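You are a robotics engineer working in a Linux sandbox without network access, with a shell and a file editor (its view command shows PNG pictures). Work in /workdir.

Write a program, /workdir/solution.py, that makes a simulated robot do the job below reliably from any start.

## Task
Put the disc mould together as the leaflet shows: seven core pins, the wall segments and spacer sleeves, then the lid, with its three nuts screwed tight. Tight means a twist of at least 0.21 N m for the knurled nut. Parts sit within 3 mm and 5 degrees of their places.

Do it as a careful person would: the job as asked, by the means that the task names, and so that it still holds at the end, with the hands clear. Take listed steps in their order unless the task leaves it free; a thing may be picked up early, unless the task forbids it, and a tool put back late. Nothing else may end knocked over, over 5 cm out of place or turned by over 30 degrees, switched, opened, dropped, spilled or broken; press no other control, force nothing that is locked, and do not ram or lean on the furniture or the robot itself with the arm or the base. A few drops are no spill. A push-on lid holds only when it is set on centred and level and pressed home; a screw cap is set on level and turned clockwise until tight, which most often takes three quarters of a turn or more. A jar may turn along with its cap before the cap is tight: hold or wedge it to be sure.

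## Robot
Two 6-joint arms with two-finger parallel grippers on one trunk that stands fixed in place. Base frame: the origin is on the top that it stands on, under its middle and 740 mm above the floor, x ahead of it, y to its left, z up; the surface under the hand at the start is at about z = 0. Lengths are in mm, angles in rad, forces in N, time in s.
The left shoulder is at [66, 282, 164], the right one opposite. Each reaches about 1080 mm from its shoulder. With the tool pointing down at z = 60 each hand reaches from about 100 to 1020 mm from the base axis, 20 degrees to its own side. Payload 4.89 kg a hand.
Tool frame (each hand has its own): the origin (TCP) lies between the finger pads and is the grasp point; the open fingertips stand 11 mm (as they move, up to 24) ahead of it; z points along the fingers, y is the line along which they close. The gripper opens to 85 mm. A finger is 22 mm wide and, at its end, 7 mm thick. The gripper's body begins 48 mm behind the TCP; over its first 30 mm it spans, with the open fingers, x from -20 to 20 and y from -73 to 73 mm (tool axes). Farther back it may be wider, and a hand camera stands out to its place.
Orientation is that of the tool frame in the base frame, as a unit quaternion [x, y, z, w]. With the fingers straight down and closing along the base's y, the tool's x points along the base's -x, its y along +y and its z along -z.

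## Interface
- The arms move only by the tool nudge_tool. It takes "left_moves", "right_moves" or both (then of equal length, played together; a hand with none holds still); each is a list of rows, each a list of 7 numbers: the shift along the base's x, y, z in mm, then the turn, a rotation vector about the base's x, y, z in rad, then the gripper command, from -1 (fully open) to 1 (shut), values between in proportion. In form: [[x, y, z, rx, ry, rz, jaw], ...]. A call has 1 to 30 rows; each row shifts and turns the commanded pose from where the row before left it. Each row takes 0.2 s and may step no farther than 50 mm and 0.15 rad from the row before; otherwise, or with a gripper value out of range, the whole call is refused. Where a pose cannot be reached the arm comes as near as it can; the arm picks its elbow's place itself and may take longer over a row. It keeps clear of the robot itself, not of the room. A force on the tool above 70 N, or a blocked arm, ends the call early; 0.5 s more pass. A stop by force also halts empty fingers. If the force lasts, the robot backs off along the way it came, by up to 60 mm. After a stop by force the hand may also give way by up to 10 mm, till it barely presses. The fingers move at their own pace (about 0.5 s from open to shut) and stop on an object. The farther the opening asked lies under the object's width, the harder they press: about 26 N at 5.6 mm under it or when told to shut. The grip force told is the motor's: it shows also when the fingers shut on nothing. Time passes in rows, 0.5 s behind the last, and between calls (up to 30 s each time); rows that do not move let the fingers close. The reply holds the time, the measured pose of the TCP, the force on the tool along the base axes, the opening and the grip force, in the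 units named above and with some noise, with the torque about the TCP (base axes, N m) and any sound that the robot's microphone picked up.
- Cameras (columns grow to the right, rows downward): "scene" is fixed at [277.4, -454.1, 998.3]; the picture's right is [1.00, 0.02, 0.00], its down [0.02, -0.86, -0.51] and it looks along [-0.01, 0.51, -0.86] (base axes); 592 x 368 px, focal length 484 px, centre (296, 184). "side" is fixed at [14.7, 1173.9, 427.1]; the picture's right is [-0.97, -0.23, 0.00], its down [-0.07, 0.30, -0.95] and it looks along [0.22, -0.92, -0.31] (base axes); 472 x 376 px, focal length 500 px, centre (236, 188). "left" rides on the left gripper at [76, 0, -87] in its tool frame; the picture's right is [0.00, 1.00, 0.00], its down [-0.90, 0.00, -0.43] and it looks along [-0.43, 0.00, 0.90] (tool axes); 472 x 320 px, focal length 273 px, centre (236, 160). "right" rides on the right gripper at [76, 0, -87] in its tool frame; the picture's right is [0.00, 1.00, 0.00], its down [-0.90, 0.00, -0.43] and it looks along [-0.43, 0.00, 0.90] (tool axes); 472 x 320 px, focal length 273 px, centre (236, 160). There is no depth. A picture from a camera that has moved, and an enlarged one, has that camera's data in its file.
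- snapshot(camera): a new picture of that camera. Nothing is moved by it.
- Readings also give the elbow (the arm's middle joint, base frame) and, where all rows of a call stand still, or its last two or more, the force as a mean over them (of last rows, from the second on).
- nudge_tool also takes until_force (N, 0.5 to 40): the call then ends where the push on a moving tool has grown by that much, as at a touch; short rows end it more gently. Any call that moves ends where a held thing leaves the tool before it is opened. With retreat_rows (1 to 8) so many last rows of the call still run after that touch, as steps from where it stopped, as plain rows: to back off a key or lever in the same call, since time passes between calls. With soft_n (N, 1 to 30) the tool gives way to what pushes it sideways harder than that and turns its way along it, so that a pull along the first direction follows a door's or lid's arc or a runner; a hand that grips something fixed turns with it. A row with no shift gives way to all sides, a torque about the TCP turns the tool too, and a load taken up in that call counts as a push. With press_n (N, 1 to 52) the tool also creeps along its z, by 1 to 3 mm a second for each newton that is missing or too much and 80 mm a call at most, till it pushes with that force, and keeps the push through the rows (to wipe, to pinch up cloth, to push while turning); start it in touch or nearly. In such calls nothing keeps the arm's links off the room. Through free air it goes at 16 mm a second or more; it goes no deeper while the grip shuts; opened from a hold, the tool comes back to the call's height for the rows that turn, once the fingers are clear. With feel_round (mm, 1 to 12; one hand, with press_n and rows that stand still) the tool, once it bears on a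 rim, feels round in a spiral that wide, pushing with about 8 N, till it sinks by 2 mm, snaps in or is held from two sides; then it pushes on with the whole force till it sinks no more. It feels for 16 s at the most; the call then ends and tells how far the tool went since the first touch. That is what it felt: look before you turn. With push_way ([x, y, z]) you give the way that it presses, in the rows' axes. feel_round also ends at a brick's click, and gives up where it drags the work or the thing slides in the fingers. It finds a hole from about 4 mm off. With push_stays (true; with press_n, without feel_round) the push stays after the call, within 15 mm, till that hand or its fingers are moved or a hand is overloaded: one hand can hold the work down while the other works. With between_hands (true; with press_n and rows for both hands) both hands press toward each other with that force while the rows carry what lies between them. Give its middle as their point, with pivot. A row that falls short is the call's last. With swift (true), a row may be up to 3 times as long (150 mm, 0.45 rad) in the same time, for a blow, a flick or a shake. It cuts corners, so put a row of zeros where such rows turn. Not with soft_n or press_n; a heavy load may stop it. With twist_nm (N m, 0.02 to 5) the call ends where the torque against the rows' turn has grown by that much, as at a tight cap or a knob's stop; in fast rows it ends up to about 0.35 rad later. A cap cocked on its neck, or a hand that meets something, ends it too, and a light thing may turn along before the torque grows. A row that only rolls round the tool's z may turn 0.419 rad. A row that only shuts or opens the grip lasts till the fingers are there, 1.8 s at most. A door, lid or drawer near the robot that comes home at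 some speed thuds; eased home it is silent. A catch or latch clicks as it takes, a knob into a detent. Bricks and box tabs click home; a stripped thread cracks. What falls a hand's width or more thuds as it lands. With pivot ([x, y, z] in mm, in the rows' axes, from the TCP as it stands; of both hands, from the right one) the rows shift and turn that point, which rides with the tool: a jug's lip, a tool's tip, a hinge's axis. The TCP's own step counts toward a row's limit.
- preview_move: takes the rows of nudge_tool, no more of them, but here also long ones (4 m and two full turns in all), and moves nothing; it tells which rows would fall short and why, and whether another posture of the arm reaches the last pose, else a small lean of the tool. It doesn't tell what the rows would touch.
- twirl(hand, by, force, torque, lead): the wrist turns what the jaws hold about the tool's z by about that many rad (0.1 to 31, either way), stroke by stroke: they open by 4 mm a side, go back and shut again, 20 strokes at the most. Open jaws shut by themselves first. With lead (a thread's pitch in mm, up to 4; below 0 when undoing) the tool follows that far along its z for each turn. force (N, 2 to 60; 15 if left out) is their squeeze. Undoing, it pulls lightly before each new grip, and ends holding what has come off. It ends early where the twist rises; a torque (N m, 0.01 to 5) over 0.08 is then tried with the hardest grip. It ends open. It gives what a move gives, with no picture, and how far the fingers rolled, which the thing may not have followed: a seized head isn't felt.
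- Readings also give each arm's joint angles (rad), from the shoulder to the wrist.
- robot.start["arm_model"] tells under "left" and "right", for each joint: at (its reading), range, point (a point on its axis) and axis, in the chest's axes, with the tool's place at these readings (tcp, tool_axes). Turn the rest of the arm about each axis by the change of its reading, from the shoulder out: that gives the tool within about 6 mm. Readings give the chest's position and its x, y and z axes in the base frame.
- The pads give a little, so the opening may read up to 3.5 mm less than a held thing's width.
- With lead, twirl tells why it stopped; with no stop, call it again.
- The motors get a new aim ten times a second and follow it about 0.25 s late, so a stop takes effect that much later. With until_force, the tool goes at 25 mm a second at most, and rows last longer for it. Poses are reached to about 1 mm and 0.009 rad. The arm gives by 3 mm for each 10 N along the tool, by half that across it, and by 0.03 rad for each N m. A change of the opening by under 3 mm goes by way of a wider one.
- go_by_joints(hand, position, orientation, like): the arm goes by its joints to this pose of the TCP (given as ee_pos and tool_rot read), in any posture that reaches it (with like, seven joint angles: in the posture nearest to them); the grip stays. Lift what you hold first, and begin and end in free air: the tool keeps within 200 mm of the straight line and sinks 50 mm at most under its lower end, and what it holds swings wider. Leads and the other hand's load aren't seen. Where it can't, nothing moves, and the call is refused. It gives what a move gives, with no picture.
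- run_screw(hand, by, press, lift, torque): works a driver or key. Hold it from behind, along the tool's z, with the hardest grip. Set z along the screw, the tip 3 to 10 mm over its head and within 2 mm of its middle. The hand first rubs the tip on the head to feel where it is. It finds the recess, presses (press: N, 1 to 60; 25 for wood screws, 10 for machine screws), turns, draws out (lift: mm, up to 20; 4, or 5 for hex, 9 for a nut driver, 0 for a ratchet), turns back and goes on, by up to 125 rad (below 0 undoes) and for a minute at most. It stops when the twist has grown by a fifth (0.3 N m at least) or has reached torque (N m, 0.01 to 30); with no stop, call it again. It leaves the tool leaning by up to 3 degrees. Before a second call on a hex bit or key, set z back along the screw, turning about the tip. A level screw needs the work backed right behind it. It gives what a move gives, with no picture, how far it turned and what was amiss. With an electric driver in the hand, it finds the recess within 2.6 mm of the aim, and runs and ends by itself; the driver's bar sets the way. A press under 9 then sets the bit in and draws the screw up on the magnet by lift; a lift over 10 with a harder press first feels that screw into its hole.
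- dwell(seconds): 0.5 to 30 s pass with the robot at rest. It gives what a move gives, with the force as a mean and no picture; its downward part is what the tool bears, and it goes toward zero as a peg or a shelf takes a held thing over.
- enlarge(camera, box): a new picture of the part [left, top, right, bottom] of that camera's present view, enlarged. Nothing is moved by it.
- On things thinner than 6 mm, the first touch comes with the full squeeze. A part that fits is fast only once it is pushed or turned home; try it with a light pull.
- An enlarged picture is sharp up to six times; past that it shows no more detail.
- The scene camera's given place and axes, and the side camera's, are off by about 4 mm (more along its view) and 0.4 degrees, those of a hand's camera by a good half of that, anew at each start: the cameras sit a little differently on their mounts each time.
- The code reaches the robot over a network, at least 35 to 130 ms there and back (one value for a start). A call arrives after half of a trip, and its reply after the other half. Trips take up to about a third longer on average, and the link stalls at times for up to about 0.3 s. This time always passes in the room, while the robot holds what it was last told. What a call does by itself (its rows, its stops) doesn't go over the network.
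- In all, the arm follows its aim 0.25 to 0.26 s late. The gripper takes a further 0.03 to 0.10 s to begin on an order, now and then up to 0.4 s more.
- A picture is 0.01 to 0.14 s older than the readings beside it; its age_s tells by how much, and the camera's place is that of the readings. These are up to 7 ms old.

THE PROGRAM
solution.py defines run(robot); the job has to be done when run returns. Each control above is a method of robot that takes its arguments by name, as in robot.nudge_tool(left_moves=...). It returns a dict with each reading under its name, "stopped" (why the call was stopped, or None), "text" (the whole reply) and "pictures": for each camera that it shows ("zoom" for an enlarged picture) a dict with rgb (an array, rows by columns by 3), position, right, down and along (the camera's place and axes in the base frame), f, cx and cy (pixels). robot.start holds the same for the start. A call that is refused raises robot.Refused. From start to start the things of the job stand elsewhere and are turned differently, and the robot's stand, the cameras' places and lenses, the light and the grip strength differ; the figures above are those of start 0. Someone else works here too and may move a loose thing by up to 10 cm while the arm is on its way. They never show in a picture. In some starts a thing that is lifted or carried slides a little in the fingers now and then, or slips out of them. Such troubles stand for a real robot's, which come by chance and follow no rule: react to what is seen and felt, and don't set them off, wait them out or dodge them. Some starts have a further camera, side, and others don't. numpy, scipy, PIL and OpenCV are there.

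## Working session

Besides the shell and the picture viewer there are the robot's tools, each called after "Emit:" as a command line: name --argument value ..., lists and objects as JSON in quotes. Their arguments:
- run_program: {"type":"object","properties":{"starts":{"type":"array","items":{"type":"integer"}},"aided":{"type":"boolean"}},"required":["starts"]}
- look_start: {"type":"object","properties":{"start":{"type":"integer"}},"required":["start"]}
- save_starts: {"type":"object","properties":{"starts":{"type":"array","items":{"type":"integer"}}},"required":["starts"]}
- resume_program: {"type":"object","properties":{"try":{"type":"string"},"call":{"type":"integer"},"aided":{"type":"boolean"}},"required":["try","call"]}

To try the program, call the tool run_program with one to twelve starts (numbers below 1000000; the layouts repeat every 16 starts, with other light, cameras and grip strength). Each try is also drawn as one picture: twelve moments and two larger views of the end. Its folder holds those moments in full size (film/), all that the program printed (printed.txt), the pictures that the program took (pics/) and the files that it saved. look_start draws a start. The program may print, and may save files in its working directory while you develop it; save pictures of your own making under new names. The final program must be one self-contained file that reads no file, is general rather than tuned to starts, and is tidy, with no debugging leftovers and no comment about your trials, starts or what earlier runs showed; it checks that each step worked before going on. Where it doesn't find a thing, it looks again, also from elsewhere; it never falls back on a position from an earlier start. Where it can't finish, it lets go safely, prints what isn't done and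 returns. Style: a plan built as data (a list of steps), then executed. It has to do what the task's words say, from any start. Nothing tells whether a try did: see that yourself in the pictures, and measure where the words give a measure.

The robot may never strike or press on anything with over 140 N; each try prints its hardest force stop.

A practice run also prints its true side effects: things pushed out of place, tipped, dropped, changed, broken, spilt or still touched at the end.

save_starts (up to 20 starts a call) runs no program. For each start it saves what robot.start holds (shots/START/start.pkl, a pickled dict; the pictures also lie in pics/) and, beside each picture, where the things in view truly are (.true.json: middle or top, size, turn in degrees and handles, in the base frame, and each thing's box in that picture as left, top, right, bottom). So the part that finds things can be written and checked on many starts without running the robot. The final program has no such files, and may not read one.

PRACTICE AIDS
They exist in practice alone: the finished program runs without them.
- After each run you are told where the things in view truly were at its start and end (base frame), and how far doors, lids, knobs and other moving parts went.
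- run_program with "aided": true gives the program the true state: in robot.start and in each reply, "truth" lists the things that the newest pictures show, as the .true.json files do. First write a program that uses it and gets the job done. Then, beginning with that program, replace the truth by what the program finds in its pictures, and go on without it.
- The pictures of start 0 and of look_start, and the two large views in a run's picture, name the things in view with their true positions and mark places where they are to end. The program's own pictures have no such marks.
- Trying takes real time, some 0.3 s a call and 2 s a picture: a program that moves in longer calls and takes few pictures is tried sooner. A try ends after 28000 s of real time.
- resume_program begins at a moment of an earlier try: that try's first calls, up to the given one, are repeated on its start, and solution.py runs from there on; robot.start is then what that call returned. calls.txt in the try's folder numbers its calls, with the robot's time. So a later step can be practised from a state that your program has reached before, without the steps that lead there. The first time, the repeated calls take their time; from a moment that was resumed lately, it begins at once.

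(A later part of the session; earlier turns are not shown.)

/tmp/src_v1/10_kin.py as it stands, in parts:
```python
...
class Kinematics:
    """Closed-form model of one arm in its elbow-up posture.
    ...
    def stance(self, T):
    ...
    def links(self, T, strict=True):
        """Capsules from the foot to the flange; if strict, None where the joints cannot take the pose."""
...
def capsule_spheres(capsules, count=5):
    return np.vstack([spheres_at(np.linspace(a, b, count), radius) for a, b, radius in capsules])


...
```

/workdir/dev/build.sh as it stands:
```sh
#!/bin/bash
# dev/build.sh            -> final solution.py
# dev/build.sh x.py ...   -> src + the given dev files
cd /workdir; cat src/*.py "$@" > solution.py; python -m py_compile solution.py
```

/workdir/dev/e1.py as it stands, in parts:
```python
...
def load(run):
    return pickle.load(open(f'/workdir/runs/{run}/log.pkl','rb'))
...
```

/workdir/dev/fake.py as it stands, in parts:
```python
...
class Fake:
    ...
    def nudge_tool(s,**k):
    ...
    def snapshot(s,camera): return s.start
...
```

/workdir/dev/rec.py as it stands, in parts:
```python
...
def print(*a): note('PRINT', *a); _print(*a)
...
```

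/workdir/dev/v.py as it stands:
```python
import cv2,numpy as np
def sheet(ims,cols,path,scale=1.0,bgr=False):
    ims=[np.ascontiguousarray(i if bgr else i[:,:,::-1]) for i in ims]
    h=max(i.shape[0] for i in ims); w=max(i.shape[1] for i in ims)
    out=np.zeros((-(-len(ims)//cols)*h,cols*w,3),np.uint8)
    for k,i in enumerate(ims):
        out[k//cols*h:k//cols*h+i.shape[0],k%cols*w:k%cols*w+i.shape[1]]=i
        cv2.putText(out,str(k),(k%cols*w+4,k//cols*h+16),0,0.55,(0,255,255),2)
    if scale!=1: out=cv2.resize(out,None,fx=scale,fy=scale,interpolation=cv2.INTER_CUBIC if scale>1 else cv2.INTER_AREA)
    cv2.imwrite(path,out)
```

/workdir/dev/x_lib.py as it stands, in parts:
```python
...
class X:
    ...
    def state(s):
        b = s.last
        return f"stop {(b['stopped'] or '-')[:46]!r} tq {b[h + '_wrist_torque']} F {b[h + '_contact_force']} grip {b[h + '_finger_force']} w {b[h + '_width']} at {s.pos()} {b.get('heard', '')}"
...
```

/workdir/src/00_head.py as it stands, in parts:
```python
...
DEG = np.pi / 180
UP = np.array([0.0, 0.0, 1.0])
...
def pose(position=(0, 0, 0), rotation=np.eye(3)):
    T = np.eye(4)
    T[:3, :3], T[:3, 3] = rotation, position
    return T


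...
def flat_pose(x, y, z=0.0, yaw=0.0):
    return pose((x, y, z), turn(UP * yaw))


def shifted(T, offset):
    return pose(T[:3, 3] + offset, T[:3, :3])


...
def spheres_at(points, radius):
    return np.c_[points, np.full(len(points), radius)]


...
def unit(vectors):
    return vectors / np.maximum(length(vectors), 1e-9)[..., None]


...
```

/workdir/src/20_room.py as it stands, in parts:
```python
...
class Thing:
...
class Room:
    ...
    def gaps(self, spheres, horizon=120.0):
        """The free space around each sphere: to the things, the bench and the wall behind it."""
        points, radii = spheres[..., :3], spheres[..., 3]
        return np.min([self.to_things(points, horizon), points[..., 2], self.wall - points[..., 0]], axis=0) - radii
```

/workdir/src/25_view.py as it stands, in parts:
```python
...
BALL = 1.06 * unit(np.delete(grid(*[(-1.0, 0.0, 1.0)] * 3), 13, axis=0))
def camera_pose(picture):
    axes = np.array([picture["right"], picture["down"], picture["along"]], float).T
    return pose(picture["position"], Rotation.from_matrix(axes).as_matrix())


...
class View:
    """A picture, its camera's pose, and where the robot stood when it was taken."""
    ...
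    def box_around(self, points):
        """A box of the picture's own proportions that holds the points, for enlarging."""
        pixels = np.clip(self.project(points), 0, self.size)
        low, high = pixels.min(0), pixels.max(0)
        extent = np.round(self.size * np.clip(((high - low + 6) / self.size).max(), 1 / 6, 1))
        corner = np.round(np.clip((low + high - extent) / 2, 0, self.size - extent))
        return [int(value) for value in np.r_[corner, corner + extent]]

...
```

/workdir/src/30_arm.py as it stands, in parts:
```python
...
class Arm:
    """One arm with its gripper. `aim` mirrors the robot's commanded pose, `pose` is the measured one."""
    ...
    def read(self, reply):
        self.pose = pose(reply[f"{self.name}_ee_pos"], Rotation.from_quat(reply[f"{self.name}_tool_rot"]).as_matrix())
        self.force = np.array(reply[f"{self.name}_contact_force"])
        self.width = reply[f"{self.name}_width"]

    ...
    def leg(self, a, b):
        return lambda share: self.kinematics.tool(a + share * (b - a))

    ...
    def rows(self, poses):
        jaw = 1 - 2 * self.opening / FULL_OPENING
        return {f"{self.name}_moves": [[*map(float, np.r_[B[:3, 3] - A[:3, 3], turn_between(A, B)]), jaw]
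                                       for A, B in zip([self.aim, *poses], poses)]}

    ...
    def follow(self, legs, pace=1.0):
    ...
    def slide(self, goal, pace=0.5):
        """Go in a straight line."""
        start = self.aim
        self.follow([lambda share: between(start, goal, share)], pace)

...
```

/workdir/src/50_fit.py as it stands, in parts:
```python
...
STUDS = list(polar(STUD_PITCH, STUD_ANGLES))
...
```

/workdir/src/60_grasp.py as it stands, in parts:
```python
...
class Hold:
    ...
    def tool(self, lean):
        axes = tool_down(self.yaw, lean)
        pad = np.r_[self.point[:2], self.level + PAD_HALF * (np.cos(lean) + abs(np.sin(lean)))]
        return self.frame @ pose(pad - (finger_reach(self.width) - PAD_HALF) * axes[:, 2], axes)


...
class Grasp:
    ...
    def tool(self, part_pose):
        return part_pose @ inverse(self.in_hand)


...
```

```bash
cd /workdir; tail -32 runs/023_start6/log.txt | cut -c1-260; tail -14 runs/023_start6/calls.txt | cut -c1-260
```

```text
   0.0    0 == find the parts
  79.7   41 identify 10 missing [] [('un', 0, 0, 5), ('le', 564, 162, 5), ('mo', 381, 150, 5), ('ra', 255, -150, 5), ('li', 441, 558, 3), ('se', 576, -205, 18), ('se', 325, -153, 18), ('se', 451, -151, 18), ('nu', 492, 261, 8), ('nu', 219, 213, 8), ('nu', 258,
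  79.7   41 == measure the mould
 112.4   57 camera [-0.49  0.19  1.64  0.    0.2   0.1 ] mould [380.92 150.33   0.     0.     0.    -0.05] 0.77
 158.2   76 camera [ 2.19  0.12 -4.33  0.14  0.01 -0.03] mould [380.6  150.9    0.     0.     0.     0.07] 0.81
 158.2   76 identify 10 missing [] [('mo', 381, 151, 5), ('le', 564, 162, 5), ('ra', 258, -150, 5), ('li', 441, 558, 3), ('se', 579, -202, 18), ('se', 325, -153, 18), ('se', 452, -147, 18), ('nu', 219, 213, 8), ('nu', 489, 261, 8), ('nu', 255, 324, 8), ('sl', 
 158.2   76 == prepare
 158.2   76 CASE B [ 579. -202.   18.]
 158.2   76 no pick segment [ 579. -202.   18.]
 158.2   76 no pick segment [ 579. -202.   18.]
 158.2   76 no pick segment [ 579. -202.   18.]
 192.1   79 fit #20 fit_resting segment [ 580.67 -287.43   36.  ] change [ 4.93 -2.5   0.    0.    0.   -2.25] support 0.43 truth [579.0, -222.0, 18.0] t0
 192.1   79 fit #20 fit_resting segment [ 580.67 -287.46   36.  ] change [-0.03  0.    0.   -0.    0.   -0.02] support 0.43 truth [579.0, -222.0, 18.0] t0
 195.9   82 creep right free at [ 503.38 -246.03   47.35] pose-aim [-1.36  0.93 -0.14] F [ 0.9 -0.8 -0.2]
 197.5   83 creep right free at [ 514.71 -236.6    33.  ] pose-aim [-1.53  0.53  0.1 ] F [-0.1  0.7  0.4]
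 198.6   84 grip 0 16.0 26.9
 200.3   86 picked segment right lean -44.89 cost 3.78 w 15.0
 231.4   89 STOP nudge_tool stopped in row 11 (right hand): the arm was blocked (forearm on something outside); the commanded pose is now the measured one
 231.4   89 PRINT prepare: the right arm was stopped: stopped in row 11 (right hand): the arm was blocked (forearm on something outside); the commanded pose is now the measured one
 231.4   89 == take the hands clear
 243.7   91 STOP nudge_tool stopped in row 1 (right hand): the arm was blocked (forearm on something outside); the commanded pose is now the measured one
 243.7   91 PRINT take the hands clear: the right arm was stopped: stopped in row 1 (right hand): the arm was blocked (forearm on something outside); the commanded pose is now the measured one
 263.7   93 STOP nudge_tool stopped in row 1 (right hand): the arm was blocked (forearm on something outside); the commanded pose is now the measured one
 263.7   93 PRINT take the hands clear: the right arm was stopped: stopped in row 1 (right hand): the arm was blocked (forearm on something outside); the commanded pose is now the measured one
 277.9   95 STOP nudge_tool stopped in row 1 (right hand): the arm was blocked (forearm on something outside); the commanded pose is now the measured one
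 277.9   95 PRINT take the hands clear: the right arm was stopped: stopped in row 1 (right hand): the arm was blocked (forearm on something outside); the commanded pose is now the measured one
 277.9   95 PRINT Not done: prepare, fit pin 1, fit pin 2, fit pin 5, fit segment 1, fit segment 2, fit segment 3, fit lid 1, take the hands clear
82 195.9 s nudge_tool
83 197.5 s nudge_tool
84 198.6 s nudge_tool
85 198.7 s preview_move
86 200.3 s nudge_tool
87 222.6 s preview_move
88 228.4 s nudge_tool
89 231.4 s nudge_tool
90 242.8 s preview_move
91 243.7 s nudge_tool
92 262.8 s preview_move
93 263.7 s nudge_tool
94 277.0 s preview_move
95 277.9 s nudge_tool
```

View /workdir/runs/023_start6/film.png

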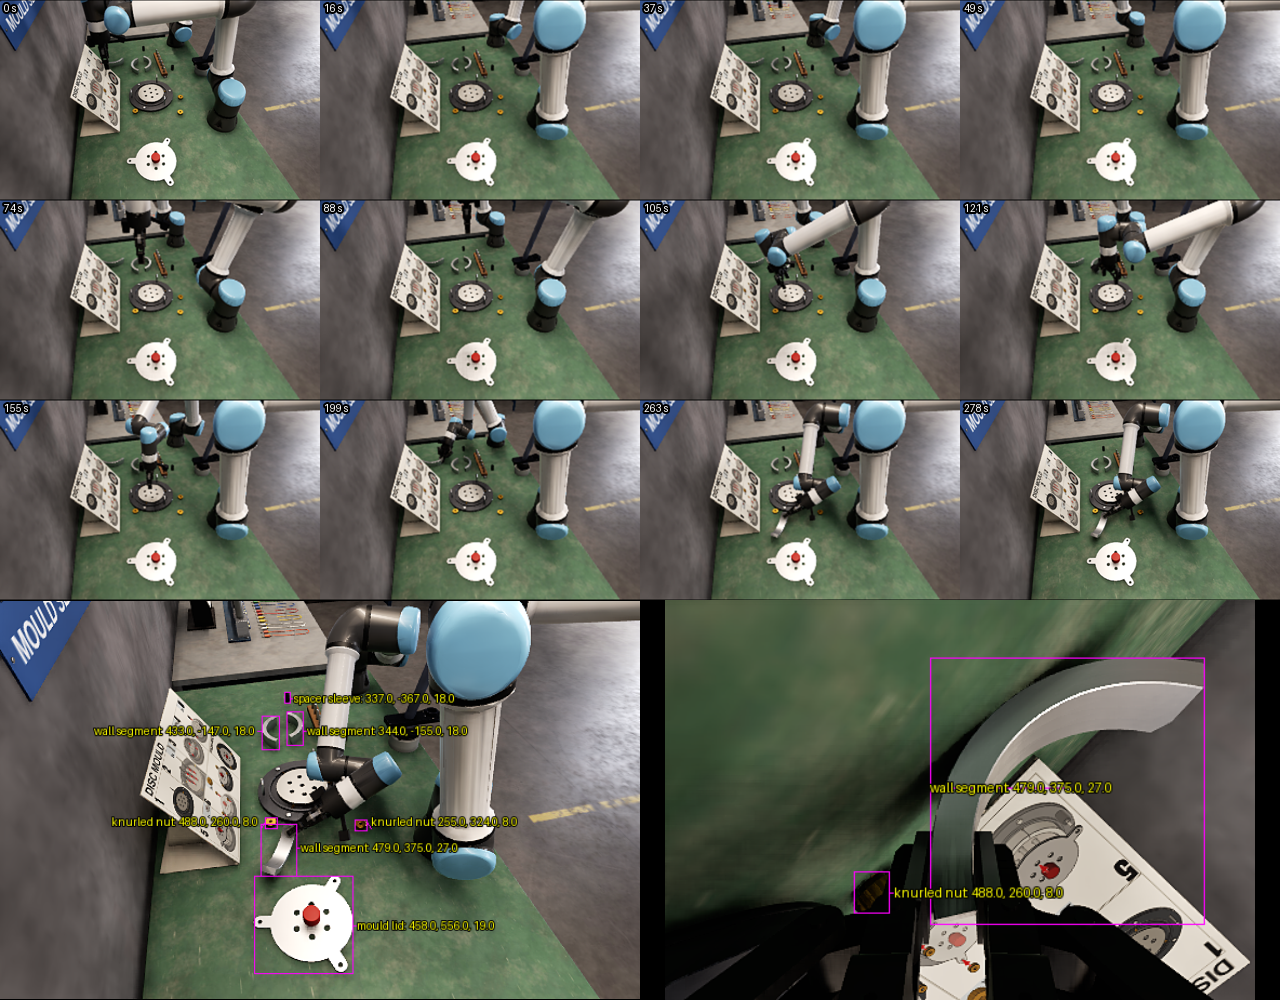

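```bash
cd /workdir; cat > dev/t_pose.py <<'EOF'


def run(robot):
    import pickle
    pickle.dump({k: v for k, v in robot.start.items()}, open('state.pkl', 'wb'))
    print(robot.start['text'][:900])
    for cam in ('scene', 'side'):
        try:
            r = robot.snapshot(camera=cam)
            p = r['pictures'][cam]
            v = View(p, camera_pose(p))
            box = v.box_around(np.array([330, 150, 100]) + 200 * BALL)
            robot.enlarge(camera=cam, box=box)
        except Exception as e:
            print(e)
EOF
dev/build.sh dev/t_pose.py
```

```text
(no output)
```

Emit:
resume_program --try "023_start6" --call 89 --aided true

```text
start 6: the program ran to its end; ended at 232 s after 4 calls; force stops 0; side effects: dm wall is still touched; picture: runs/024_start6/film.png
truly, at the start (base frame, mm): core pin middle [255.0, -36.0, 32.0], turned 90.0 degrees; core pin middle [255.0, -74.0, 32.0], turned 90.0 degrees; core pin middle [255.0, -112.0, 32.0], turned 90.0 degrees; core pin middle [255.0, -150.0, 32.0], turned 90.0 degrees; core pin middle [255.0, -188.0, 32.0], turned 90.0 degrees; core pin middle [255.0, -226.0, 32.0], turned 90.0 degrees; core pin middle [255.0, -264.0, 32.0], turned 90.0 degrees; wall segment middle [344.0, -155.0, 18.0], turned 84.0 degrees; wall segment middle [433.0, -147.0, 18.0], turned -97.0 degrees; spacer sleeve middle [337.0, -367.0, 18.0], turned -33.0 degrees; wall segment middle [579.0, -222.0, 18.0], turned 0.0 degrees; spacer sleeve middle [187.0, -71.0, 18.0], turned -43.0 degrees; mould lid middle [458.0, 556.0, 19.0], turned -101.0 degrees; knurled nut middle [255.0, 324.0, 8.0], turned -136.0 degrees; knurled nut middle [488.0, 260.0, 8.0], turned 17.0 degrees; knurled nut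 middle [218.0, 212.0, 8.0], turned -25.0 degrees
truly, at the end (base frame, mm): core pin middle [255.0, -36.0, 32.0], turned 90.0 degrees; core pin middle [255.0, -74.0, 32.0], turned 90.0 degrees; core pin middle [255.0, -112.0, 32.0], turned 90.0 degrees; core pin middle [255.0, -150.0, 32.0], turned 90.0 degrees; core pin middle [255.0, -188.0, 32.0], turned 90.0 degrees; core pin middle [255.0, -226.0, 32.0], turned 90.0 degrees; core pin middle [255.0, -264.0, 32.0], turned 90.0 degrees; wall segment middle [344.0, -155.0, 18.0], turned 84.0 degrees; wall segment middle [433.0, -147.0, 18.0], turned -97.0 degrees; spacer sleeve middle [337.0, -367.0, 18.0], turned -33.0 degrees; wall segment middle [477.0, 365.0, 33.0], turned 59.0 degrees; spacer sleeve middle [187.0, -71.0, 18.0], turned -43.0 degrees; mould lid middle [458.0, 556.0, 19.0], turned -101.0 degrees; knurled nut middle [255.0, 324.0, 8.0], turned -136.0 degrees; knurled nut middle [488.0, 260.0, 8.0], turned 17.0 degrees; knurled nut middle [218.0, 212.0, 8.0], turned -25.0 degrees
time: 231.7
left_ee_pos: [-245.5, 710.8, 380.0]
left_tool_rot: [0.976, -0.217, 0.001, -0.001]
left_contact_force: [-0.5, -0.2, -0.3]
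left_wrist_torque: [-0.02, 0.0, -0.02]
left_width: 85.2
left_finger_force: 0.0
left_joint angles: [-2.705, -0.211, 0.0, 1.674, 1.459, 1.569, 0.0]
left_elbow: [143.5, 389.1, 582.5]
right_ee_pos: [429.6, 316.6, 48.1]
right_tool_rot: [0.357, 0.798, 0.227, 0.429]
right_contact_force: [0.8, -0.9, -2.7]
right_wrist_torque: [-0.14, 0.13, -0.01]
right_width: 15.9
right_finger_force: 27.3
right_joint angles: [1.166, 1.023, 0.0, 1.302, 2.955, 2.428, 1.71]
right_elbow: [197.2, -84.7, 385.1]
right joints allow a turn about the tool's z of: [1.222, -4.712]
the right forearm leant on something, up to 50 N
chest position: [-0.1, -0.0, 164.0]
chest axes: [[1.0, 0.0, 0.0], [0.0, 1.0, 0.0], [0.0, 0.0, 1.0]]
hardest press of base, trunk or arm so far: 44 N
stops so far: 1
sto
```

```bash
cd /workdir; ls runs/024_start6 runs/024_start6/pics; cat dev/lib.py | head -40; cd dev; cat > k1.py <<'EOF'
from lib import *
import pickle
s = pickle.load(open('../runs/024_start6/state.pkl','rb'))
s0 = pickle.load(open('../shots/6/start.pkl','rb'))
kin = Kinematics(s0["arm_model"]['right']["point"][0], s0["chest position"][2])
T = pose(s['right_ee_pos'], Rotation.from_quat(s['right_tool_rot']).as_matrix())
np.set_printoptions(precision=1, suppress=True)
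print(kin.stance(T)*[57.3,1,1,57.3,57.3,57.3])
room = Room(700,[Thing('mould', flat_pose(380.6,150.9))])
for i,(a,b,r) in enumerate(kin.links(T)):
    sp = spheres_at(np.linspace(a,b,40), r)
    print(i, a, b, r, room.gaps(sp).min(), room.gaps(capsule_spheres([(a,b,r)])).min())
print(STUDS + np.array([380.6,150.9,0]))
EOF
python k1.py
```

```text
runs/024_start6:
calls.txt
film
film.png
pics
printed.txt
solution.py
state.pkl

runs/024_start6/pics:
114_scene.json
114_scene.png
115_zoom.json
115_zoom.png
116_side.json
116_side.png
117_zoom.json
117_zoom.png
import sys,glob,pickle,time,os; sys.path.insert(0,'/workdir/dev')
exec(''.join(open(f).read() for f in sorted(glob.glob('/workdir/src/*.py'))))
from v import sheet
np.set_printoptions(precision=2,suppress=True,linewidth=200)
def latest(s,name='log.pkl'): return sorted(glob.glob(f'/workdir/runs/*_start{s}/{name}'))[-1]
def views_of(rec): return [View(**d) for d in rec]
import json
KIND={'core pin':'pin','wall segment':'segment','spacer sleeve':'sleeve','mould lid':'lid','knurled nut':'nut','leaflet':'leaflet'}
def truth_pose(t):
    k=KIND.get(t['name']); c=np.array(t['centre'],float); a=(t['yaw']+90)*DEG
    if k=='segment': c=c-polar(64,a)
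    if k=='lid': c=c-polar(18.3,a)
    return k,flat_pose(c[0],c[1],t['foot_top_z'][0],a)
def truth_start(s):
    out=[]
    for f in glob.glob(f'/workdir/shots/{s%16}/pics/*.true.json'):
        for t in json.load(open(f))['things']:
            k,T=truth_pose(t)
            if k and not any(kk==k and length(TT[:3,3]-T[:3,3])<5 for kk,TT in out): out.append((k,T))
    return out
[ 66.8 729.4  48.1  36.1 -49.1  98. ]
0 [  60. -420.    0.] [  60. -420.   10.] 76.0 -76.0 -76.0
1 [  60. -420.    0.] [  60. -420.  179.] 62.0 -62.0 -62.0
2 [  60. -420.  164.] [ -80.6 -359.6  164. ] 62.0 58.0 58.0
3 [ -66.8 -365.6  164. ] [ 76.3 -32.2 385.4] 56.0 64.0 64.0
4 [ 62.5 -26.3 385.4] [203.1 -86.7 385.4] 62.0 58.0 58.0
5 [196.7 -83.9 385.4] [309.5 178.7 117.1] 42.0 38.17321604765239 38.17321604765239
6 [323.2 172.8 117.1] [192.8 228.8 117.1] 44.0 34.97847554443179 35.215372220997054
7 [188.  217.7 108.3] [224.6 303.  176.1] 44.0 64.30366630140198 64.30366630140198
8 [211.9 302.2 184. ] [283.9 307.  139. ] 44.0 49.1845172670652 49.1845172670652
[[493.6 150.9   0. ]
 [324.1 248.8   0. ]
 [324.1  53.    0. ]]
```

```bash
cd /workdir/dev; python - <<'EOF'
from PIL import Image
a=Image.open('../runs/024_start6/pics/115_zoom.png'); b=Image.open('../runs/024_start6/pics/117_zoom.png')
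W=Image.new('RGB',(a.width+b.width,max(a.height,b.height))); W.paste(a,(0,0)); W.paste(b,(a.width,0)); W=W.resize((int(W.width*1.4),int(W.height*1.4))); W.save('/tmp/a.png'); print(W.size)
EOF
cat >> k1.py <<'EOF'
print(s['text'][850:])
# forward kinematics from the joint readings
m = s0['arm_model']['right']
print({k: v for k, v in m.items()})
EOF
python k1.py | tail -22
```

```text
(1489, 526)
[ 66.8 729.4  48.1  36.1 -49.1  98. ]
0 [  60. -420.    0.] [  60. -420.   10.] 76.0 -76.0 -76.0
1 [  60. -420.    0.] [  60. -420.  179.] 62.0 -62.0 -62.0
2 [  60. -420.  164.] [ -80.6 -359.6  164. ] 62.0 58.0 58.0
3 [ -66.8 -365.6  164. ] [ 76.3 -32.2 385.4] 56.0 64.0 64.0
4 [ 62.5 -26.3 385.4] [203.1 -86.7 385.4] 62.0 58.0 58.0
5 [196.7 -83.9 385.4] [309.5 178.7 117.1] 42.0 38.17321604765239 38.17321604765239
6 [323.2 172.8 117.1] [192.8 228.8 117.1] 44.0 34.97847554443179 35.215372220997054
7 [188.  217.7 108.3] [224.6 303.  176.1] 44.0 64.30366630140198 64.30366630140198
8 [211.9 302.2 184. ] [283.9 307.  139. ] 44.0 49.1845172670652 49.1845172670652
[[493.6 150.9   0. ]
 [324.1 248.8   0. ]
 [324.1  53.    0. ]]
ase, trunk or arm so far: 44 N
stops so far: 1
stopped in row 11 (right hand): the arm was blocked (forearm on something outside); the commanded pose is now the measured one
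{'at': [-0.02793, -0.18954, 0.0, 1.78425, 1.59523, 1.56992, -0.0281], 'range': [[-2.96706, 2.96706], [-1.65806, 1.95477], [0.0, 0.0], [0.03491, 2.86234], [-1.15192, 4.76475], [-2.96706, 2.96706], [-3.05433, 3.05433]], 'point': [[60.0, -420.0, 0.0], [63.9, -282.1, 0.0], [63.9, -282.1, 0.0], [-19.8, -410.8, 417.4], [371.9, -421.7, 408.0], [375.5, -294.8, 408.0], [475.5, -297.5, 308.1]], 'axis': [[0.0, 0.0, 1.0], [0.028, 0.9996, 0.0], [0.0, 0.0, 0.0], [0.028, 0.9996, 0.0], [-0.028, -0.9996, 0.0], [-0.9996, 0.028, -0.0004], [0.0004, 0.0009, -1.0]], 'slides': [False, False, False, False, False, False, False], 'tcp': [475.5, -297.3, 166.0], 'tool_axes': [[-1.0, -0.0001, -0.0004], [-0.0001, 1.0, 0.0009], [0.0004, 0.0009, -1.0]]}
```

View /tmp/a.png

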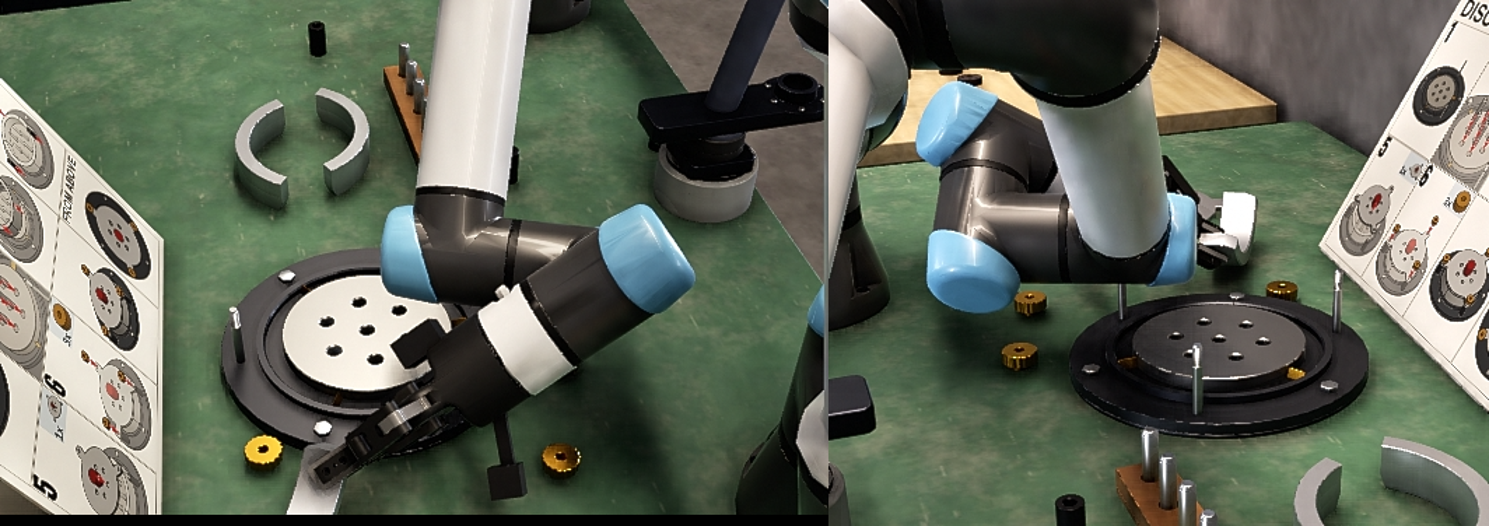

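```bash
cd /workdir; cat > dev/t_pose.py <<'EOF'


def run(robot):
    np.set_printoptions(precision=0, suppress=True, linewidth=200)
    robot.start.setdefault('arm_model', {'right': {'point': [[60, -420, 0]]}, 'left': {'point': [[60, 420, 0]]}})
    room = Room(900)
    arm, other = Arm(robot, 'right', room), Arm(robot, 'left', room)
    arm.other, other.other = other, arm
    arm.opening = 0
    kin = arm.kinematics
    arm.slide(shifted(arm.aim, UP * 70), 0.3)
    def tool_for(point):
        s = np.array([66.8 * DEG, 729, 150, 45 * DEG, -10 * DEG, 0.0])
        def miss(v):
            return kin.links(kin.tool(np.r_[v[0] / 100, v[1], v[2], s[3:]]), False)[5][1] - point
        v = least_squares(miss, [116, 729, 150]).x
        return kin.tool(np.r_[v[0] / 100, v[1], v[2], s[3:]])
    for x, y in [(309.5, 178.7), (300, 155), (318, 200), (326, 220), (335, 240), (345, 265), (340, 165), (280, 190), (250, 200), (240, 120)]:
        top = tool_for(np.array([x, y, 190.]))
        arm.follow([arm.leg(kin.stance(arm.aim), kin.stance(top))])
        r = robot.nudge_tool(**arm.rows([shifted(top, -UP * z) for z in np.linspace(10, 85, 30)]))
        arm.read(r); arm.aim = arm.pose if r['stopped'] else shifted(top, -UP * 85)
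        L = kin.links(arm.pose, False)
        print((x, y), 'end', L[5][1], 'dir', unit(L[5][1] - L[5][0]) * 100, 'tcp', arm.pose[:3, 3], (r['stopped'] or '')[:90])
        arm.slide(top, 0.3)
EOF
dev/build.sh dev/t_pose.py
```

```text
(no output)
```

Emit:
resume_program --try "023_start6" --call 89 --aided true

```text
start 6: the program crashed; ended at 238 s after 2 calls; force stops 0; side effects: dm wall is still touched; picture: runs/025_start6/film.png
truly, at the start (base frame, mm): core pin middle [255.0, -36.0, 32.0], turned 90.0 degrees; core pin middle [255.0, -74.0, 32.0], turned 90.0 degrees; core pin middle [255.0, -112.0, 32.0], turned 90.0 degrees; core pin middle [255.0, -150.0, 32.0], turned 90.0 degrees; core pin middle [255.0, -188.0, 32.0], turned 90.0 degrees; core pin middle [255.0, -226.0, 32.0], turned 90.0 degrees; core pin middle [255.0, -264.0, 32.0], turned 90.0 degrees; wall segment middle [344.0, -155.0, 18.0], turned 84.0 degrees; wall segment middle [433.0, -147.0, 18.0], turned -97.0 degrees; spacer sleeve middle [337.0, -367.0, 18.0], turned -33.0 degrees; wall segment middle [579.0, -222.0, 18.0], turned 0.0 degrees; spacer sleeve middle [187.0, -71.0, 18.0], turned -43.0 degrees; mould lid middle [458.0, 556.0, 19.0], turned -101.0 degrees; knurled nut middle [255.0, 324.0, 8.0], turned -136.0 degrees; knurled nut middle [488.0, 260.0, 8.0], turned 17.0 degrees; knurled nut middle [218.0, 212.0, 8.0], turned -25.0 degrees
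truly, at the end (base frame, mm): core pin middle [255.0, -36.0, 32.0], turned 90.0 degrees; core pin middle [255.0, -74.0, 32.0], turned 90.0 degrees; core pin middle [255.0, -112.0, 32.0], turned 90.0 degrees; core pin middle [255.0, -150.0, 32.0], turned 90.0 degrees; core pin middle [255.0, -188.0, 32.0], turned 90.0 degrees; core pin middle [255.0, -226.0, 32.0], turned 90.0 degrees; core pin middle [255.0, -264.0, 32.0], turned 90.0 degrees; wall segment middle [344.0, -155.0, 18.0], turned 84.0 degrees; wall segment middle [433.0, -147.0, 18.0], turned -97.0 degrees; spacer sleeve middle [337.0, -367.0, 18.0], turned -33.0 degrees; wall segment middle [306.0, 468.0, 46.0], turned 144.0 degrees; spacer sleeve middle [187.0, -71.0, 18.0], turned -43.0 degrees; mould lid middle [458.0, 556.0, 19.0], turned -101.0 degrees; knurled nut middle [255.0, 324.0, 8.0], turned -136.0 degrees; knurled nut middle [488.0, 260.0, 8.0], turned 17.0 degrees; knurled nut middle [218.0, 212.0, 8.0], turned -25.0 degrees
Traceback (most recent call last):
  File "solution.py", line 2069, in run
    arm.follow([arm.leg(kin.stance(arm.aim), kin.stance(top))])
    ~~~~~~~~~~^^^^^^^^^^^^^^^^^^^^^^^^^^^^^^^^^^^^^^^^^^^^^^^^^
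  File "solution.py", line 773, in follow
    raise Trouble(f"the {self.name} arm fell short")
<run_path>.Trouble: the right arm fell short
```

```bash
cd /workdir; sed -i 's/s = np.array(\[66.8 \* DEG, 729, 150, 45 \* DEG, -10 \* DEG, 0.0\])/s = np.array([66.8 * DEG, 729, 150, 48 * DEG, -49 * DEG, 98 * DEG])/; s/        arm.follow(\[arm.leg(kin.stance(arm.aim), kin.stance(top))\])/        with suppress(Trouble): arm.follow([arm.leg(kin.stance(arm.aim), kin.stance(top))])/; s/^        arm.slide(top, 0.3)/        with suppress(Trouble): arm.slide(top, 0.3)/' dev/t_pose.py; dev/build.sh dev/t_pose.py
```

```text
(no output)
```

Emit:
resume_program --try "023_start6" --call 89 --aided true

```text
start 6: the program ran to its end; ended at 329 s after 31 calls; force stops 0; side effects: dm wall is still touched; picture: runs/026_start6/film.png
truly, at the start (base frame, mm): core pin middle [255.0, -36.0, 32.0], turned 90.0 degrees; core pin middle [255.0, -74.0, 32.0], turned 90.0 degrees; core pin middle [255.0, -112.0, 32.0], turned 90.0 degrees; core pin middle [255.0, -150.0, 32.0], turned 90.0 degrees; core pin middle [255.0, -188.0, 32.0], turned 90.0 degrees; core pin middle [255.0, -226.0, 32.0], turned 90.0 degrees; core pin middle [255.0, -264.0, 32.0], turned 90.0 degrees; wall segment middle [344.0, -155.0, 18.0], turned 84.0 degrees; wall segment middle [433.0, -147.0, 18.0], turned -97.0 degrees; spacer sleeve middle [337.0, -367.0, 18.0], turned -33.0 degrees; wall segment middle [579.0, -222.0, 18.0], turned 0.0 degrees; spacer sleeve middle [187.0, -71.0, 18.0], turned -43.0 degrees; mould lid middle [458.0, 556.0, 19.0], turned -101.0 degrees; knurled nut middle [255.0, 324.0, 8.0], turned -136.0 degrees; knurled nut middle [488.0, 260.0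, 8.0], turned 17.0 degrees; knurled nut middle [218.0, 212.0, 8.0], turned -25.0 degrees
truly, at the end (base frame, mm): core pin middle [255.0, -36.0, 32.0], turned 90.0 degrees; core pin middle [255.0, -74.0, 32.0], turned 90.0 degrees; core pin middle [255.0, -112.0, 32.0], turned 90.0 degrees; core pin middle [255.0, -150.0, 32.0], turned 90.0 degrees; core pin middle [255.0, -188.0, 32.0], turned 90.0 degrees; core pin middle [255.0, -226.0, 32.0], turned 90.0 degrees; core pin middle [255.0, -264.0, 32.0], turned 90.0 degrees; wall segment middle [344.0, -155.0, 18.0], turned 84.0 degrees; wall segment middle [433.0, -147.0, 18.0], turned -97.0 degrees; spacer sleeve middle [337.0, -367.0, 18.0], turned -33.0 degrees; wall segment middle [397.0, 331.0, 154.0], turned 63.0 degrees; spacer sleeve middle [187.0, -71.0, 18.0], turned -43.0 degrees; mould lid middle [458.0, 556.0, 19.0], turned -101.0 degrees; knurled nut middle [255.0, 324.0, 8.0], turned -136.0 degrees; knurled nut middle [488.0, 260.0, 8.0], turned 17.0 degrees; knurled nut middle [218.0, 212.0, 8.0], turned -25.0 degrees
(309.5, 178.7) end [309. 179. 104.] dir [ 28.  66. -70.] tcp [434. 326.  73.] 
(300, 155) end [300. 155. 103.] dir [ 27.  62. -74.] tcp [424. 302.  72.] 
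(318, 200) end [318. 200. 125.] dir [ 30.  71. -64.] tcp [442. 348.  93.] stopped in row 26 (right hand): the arm was blocked (forearm on something outside); the co
(326, 220) end [327. 220. 136.] dir [ 32.  75. -58.] tcp [451. 369. 107.] stopped in row 22 (right hand): the arm was blocked (forearm on something outside); the co
(335, 240) end [336. 240. 137.] dir [ 33.  78. -53.] tcp [460. 389. 108.] stopped in row 23 (right hand): the arm was blocked (forearm on something outside); the co
(345, 265) end [347. 266. 126.] dir [ 35.  81. -47.] tcp [471. 415.  99.] stopped in row 28 (right hand): the arm was blocked (forearm on something outside); the co
(340, 165) end [340. 165. 105.] dir [ 32.  64. -70.] tcp [472. 306.  74.] 
(280, 190) end [280. 190. 104.] dir [ 25.  67. -70.] tcp [397. 343.  72.] 
(250, 200) end [251. 199. 103.] dir [ 22.  68. -70.] tcp [360. 358.  72.] 
(240, 120) end [242. 119. 134.] dir [ 21.  59. -78.] tcp [354. 276.  93.]
```

```bash
cd /workdir; grep -vE "creep|grip |^ *[0-9.]+ +[0-9]+ (camera|identify)" runs/023_start1/log.txt | sed -n '/== prepare/,$p' | cut -c1-215 | grep -v "fit pin" | head -70
```

```text
 158.9   76 == prepare
 158.9   76 CASE C [ 568.54 -373.32   18.  ]
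 158.9   76 no pick segment [ 568.54 -373.32   18.  ]
 158.9   76 no pick segment [ 568.54 -373.32   18.  ]
 195.2   79 fit #20 fit_resting segment [ 512.88 -435.59   36.  ] change [ 1.99 -2.56  0.    0.   -0.   -1.99] support 0.44 truth [557.0, -386.0, 18.0] t0
 195.2   79 fit #20 fit_resting segment [ 512.85 -435.57   36.  ] change [-0.   -0.04  0.    0.   -0.    0.02] support 0.44 truth [557.0, -386.0, 18.0] t0
 203.2   86 picked segment right lean -44.92 cost 2.65 w 15.0
 223.3   92 let go segment [ 499.44 -518.9    10.4 ] tilt 89.74 lean 31.94
 223.3   92 PREPARED back [ 499.44 -518.9    10.4 ] 89.74
 235.1   97 fit #21 fit_resting segment [ 517.27 -521.24   93.31] change [ 1.75  6.57  0.   -0.   -0.    0.23] support 0.56 truth [502.0, -515.0, 26.0] t90
 235.1   97 fit #21 fit_resting segment [ 517.2  -521.35   93.2 ] change [ 0.11  0.13  0.   -0.   -0.   -3.97] support 0.58 truth [502.0, -515.0, 26.0] t90
 243.0  104 picked segment right lean 23.25 cost 2.62 w 15.0
 256.6  110 let go segment [ 499.33 -519.69   18.  ] tilt 0.0 lean -60.3
 256.6  110 PREPARED head [ 499.33 -519.69   18.  ] 0.0
 273.5  121 HUNT #24 segment 3 at [ 499.33 -519.69   25.  ] support 0.78 [ 490.03 -511.09   18.  ] tilt 0.0 truth [487.0, -529.0, 18.0] t180
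 328.4  141 WAYUP 6 was 0.0 now 179.78 [ 494.52 -512.52   18.55] support 0.8 truth [487.0, -529.0, 18.0] t180
 328.4  141 FOUND [([358.0, -365.0, 18.0], 0), ([6.0, -174.0, 18.0], 0), ([495.0, -513.0, 18.0], 180)]
 342.5  145 fit #31 fit_resting pin [ 204.82 -236.02    5.  ] change [-2.18  0.98  0.    0.    0.    0.  ] support 0.85 truth [205.0, -236.0, 32.0] t0
 350.1  152 picked pin right lean -0.1 cost 0.09 w 12.0
 354.6  155 fit #32 measure_in_hand pin [330.54 -50.62  87.87] change [-0.18 -0.11 -0.56 -0.02  0.01 -0.  ] support 0.82 truth [330.0, -51.0, 114.0] t0
 362.1  159 lower True off [-0.31 -0.08  0.46  0.11  0.2  -0.13]
 364.8  161 let go pin [329.92 -50.3   31.46] tilt 0.0 lean -0.11
 364.8  162 fit #33 is_seated pin [329.85 -50.04   2.98] change [-0.03  0.05 -1.02  0.    0.    0.  ] support 0.81 truth [330.0, -50.0, 31.0] t0
 393.6  170 fit #34 fit_resting pin [ 205.03 -274.04    5.  ] change [-1.97  0.96  0.    0.    0.    0.  ] support 0.85 truth [205.0, -274.0, 32.0] t0
 401.4  177 picked pin left lean 0.13 cost 0.84 w 12.0
 405.4  180 fit #35 measure_in_hand pin [361.93 -31.42  88.38] change [-0.18  0.29 -0.56  0.33 -0.18  0.  ] support 0.83 truth [362.0, -31.0, 115.0] t1
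 412.9  184 lower True off [-0.12 -0.47  0.28  0.13  0.09 -0.33]
 415.7  186 let go pin [363.55 -31.2   31.28] tilt 0.0 lean 0.08
 415.7  187 fit #36 is_seated pin [363.16 -30.97   3.77] change [ 0.15 -0.15 -0.23  0.    0.   -0.  ] support 0.86 truth [363.0, -31.0, 31.0] t0
 421.6  190 fit #37 fit_resting pin [ 205.18 -312.      5.  ] change [-1.82  1.    0.    0.    0.    0.  ] support 0.8 truth [205.0, -312.0, 32.0] t0
 429.1  197 picked pin left lean 0.07 cost 0.03 w 12.0
 433.8  200 fit #38 measure_in_hand pin [297.49 -68.16  87.3 ] change [-0.06  0.31 -0.25  0.17 -0.27 -0.  ] support 0.83 truth [297.0, -68.0, 114.0] t0
 441.1  204 lower True off [ 0.02  0.15  0.3   0.01  0.08 -0.06]
 444.1  206 let go pin [297.31 -69.56  31.3 ] tilt 0.0 lean -0.17
 444.1  207 fit #39 is_seated pin [297.64 -69.18   1.78] change [ 0.34 -0.28 -2.22  0.    0.    0.  ] support 0.81 truth [297.0, -69.0, 31.0] t0
 444.1  207 == fit segment 1
 444.1  207 no pick segment [ 494.58 -512.56   18.  ]
 444.1  207 no pick segment [ 494.58 -512.56   18.  ]
 479.2  213 fit #40 fit_resting segment [ 457.75 -586.12   36.  ] change [ 0.14  0.75  0.    0.    0.   -0.36] support 0.85 truth [487.0, -529.0, 18.0] t180
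 479.2  213 fit #40 fit_resting segment [ 457.75 -586.11   36.  ] change [ 0.   -0.01  0.    0.    0.   -0.  ] support 0.86 truth [487.0, -529.0, 18.0] t180
 487.3  220 picked segment right lean -45.26 cost 3.41 w 15.0
 504.4  226 let go segment [ 498.96 -518.71    8.73] tilt 90.15 lean 31.36
 516.0  231 fit #41 fit_resting segment [ 515.31 -526.07   91.78] change [ 1.04  1.69  0.   -0.    0.   -0.63] support 0.68 truth [500.0, -520.0, 26.0] t90
 516.0  231 fit #41 fit_resting segment [ 515.26 -526.14   92.09] change [-0.31  0.09  0.   -0.   -0.   -0.6 ] support 0.66 truth [500.0, -520.0, 26.0] t90
 523.9  238 picked segment right lean 22.32 cost 2.61 w 15.0
 536.7  244 let go segment [ 501.25 -520.45   46.39] tilt 0.58 lean -60.5
 543.9  247 fit #42 fit_resting segment [ 414.56 -301.15    0.  ] change [ 0.05  2.32  0.    0.    0.   -0.48] support 0.92 truth [371.0, -349.0, 18.0] t0
 543.9  247 fit #42 fit_resting segment [ 414.57 -301.15    0.  ] change [-0.01 -0.    0.    0.    0.    0.  ] support 0.92 truth [371.0, -349.0, 18.0] t0
 551.5  254 picked segment right lean 0.01 cost 1.3 w 15.0
 558.4  257 fit #43 measure_in_hand segment [329.53 -49.66  88.12] change [-0.38 -1.1   0.43 -0.14  1.69  0.76] support 0.83 truth [393.0, -51.0, 106.0] t0
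 565.8  261 lower True off [ 0.49  0.42 -0.76 -0.05 -0.08  0.23]
 569.0  263 let go segment [413.38 -49.63  31.36] tilt 0.4 lean 1.88
 569.0  264 fit #44 is_seated segment [329.66 -50.41  15.07] change [-0.24 -0.37  1.07 -0.38  0.12 -0.17] support 0.82 truth [394.0, -51.0, 32.0] t0
 569.0  264 == fit segment 2
 580.5  268 fit #45 fit_resting segment [ -66.56 -216.51    0.  ] change [-0.56 -0.51  0.    0.    0.   -0.  ] support 0.89 truth [-10.0, -184.0, 18.0] t0
 580.5  268 fit #45 fit_resting segment [ -66.56 -216.51    0.  ] change [ 0.   -0.    0.    0.    0.    0.01] support 0.89 truth [-10.0, -184.0, 18.0] t0
 588.2  275 picked segment right lean -0.28 cost 1.37 w 15.0
 596.6  279 fit #46 measure_in_hand segment [327.88 -50.26  87.27] change [ 0.24  0.61  0.22  0.06  0.52 -0.02] support 0.82 truth [296.0, 5.0, 106.0] t0
 603.5  283 lower True off [ 0.44  0.64 -1.    0.13 -0.09  0.01]
 606.7  285 let go segment [287.98  22.07  31.13] tilt 0.42 lean 0.32
 606.7  286 fit #47 is_seated segment [329.2  -50.31  14.76] change [0.13 0.75 0.76 0.29 0.18 0.08] support 0.95 truth [298.0, 6.0, 32.0] t0
 606.7  286 == fit segment 3
 613.0  289 fit #48 fit_resting segment [ 461.5  -592.11   28.49] change [ 1.02  0.65 -0.   -0.   -0.    0.73] support 0.47 truth [491.0, -555.0, 18.0] t0
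 613.0  289 fit #48 fit_resting segment [ 461.5  -592.09   28.49] change [ 0.02  0.01 -0.   -0.   -0.   -1.34] support 0.46 truth [491.0, -555.0, 18.0] t0
 621.9  296 PRINT fit segment 3: a segment was not between the fingers
 635.8  305 HUNT #51 segment 3 at [ 503.95 -520.75   25.  ] support 0.78 [ 498.23 -539.89   18.  ] tilt 0.0 truth [491.0, -555.0, 18.0] t0
 683.8  325 WAYUP 6 was 0.0 now 0.3 [ 499.48 -539.04   18.  ] support 0.85 truth [491.0, -555.0, 18.0] t0
 691.2  328 fit #58 fit_resting segment [ 461.02 -612.15    0.  ] change [ 0.64  0.2   0.    0.    0.   -0.01] support 0.88 truth [491.0, -555.0, 18.0] t0
 691.2  328 fit #58 fit_resting segment [ 461.05 -612.15    0.  ] change [ 0.02 -0.03  0.    0.    0.    0.03] support 0.88 truth [491.0, -555.0, 18.0] t0
 698.9  335 picked segment right lean -0.11 cost 1.35 w 15.0
```

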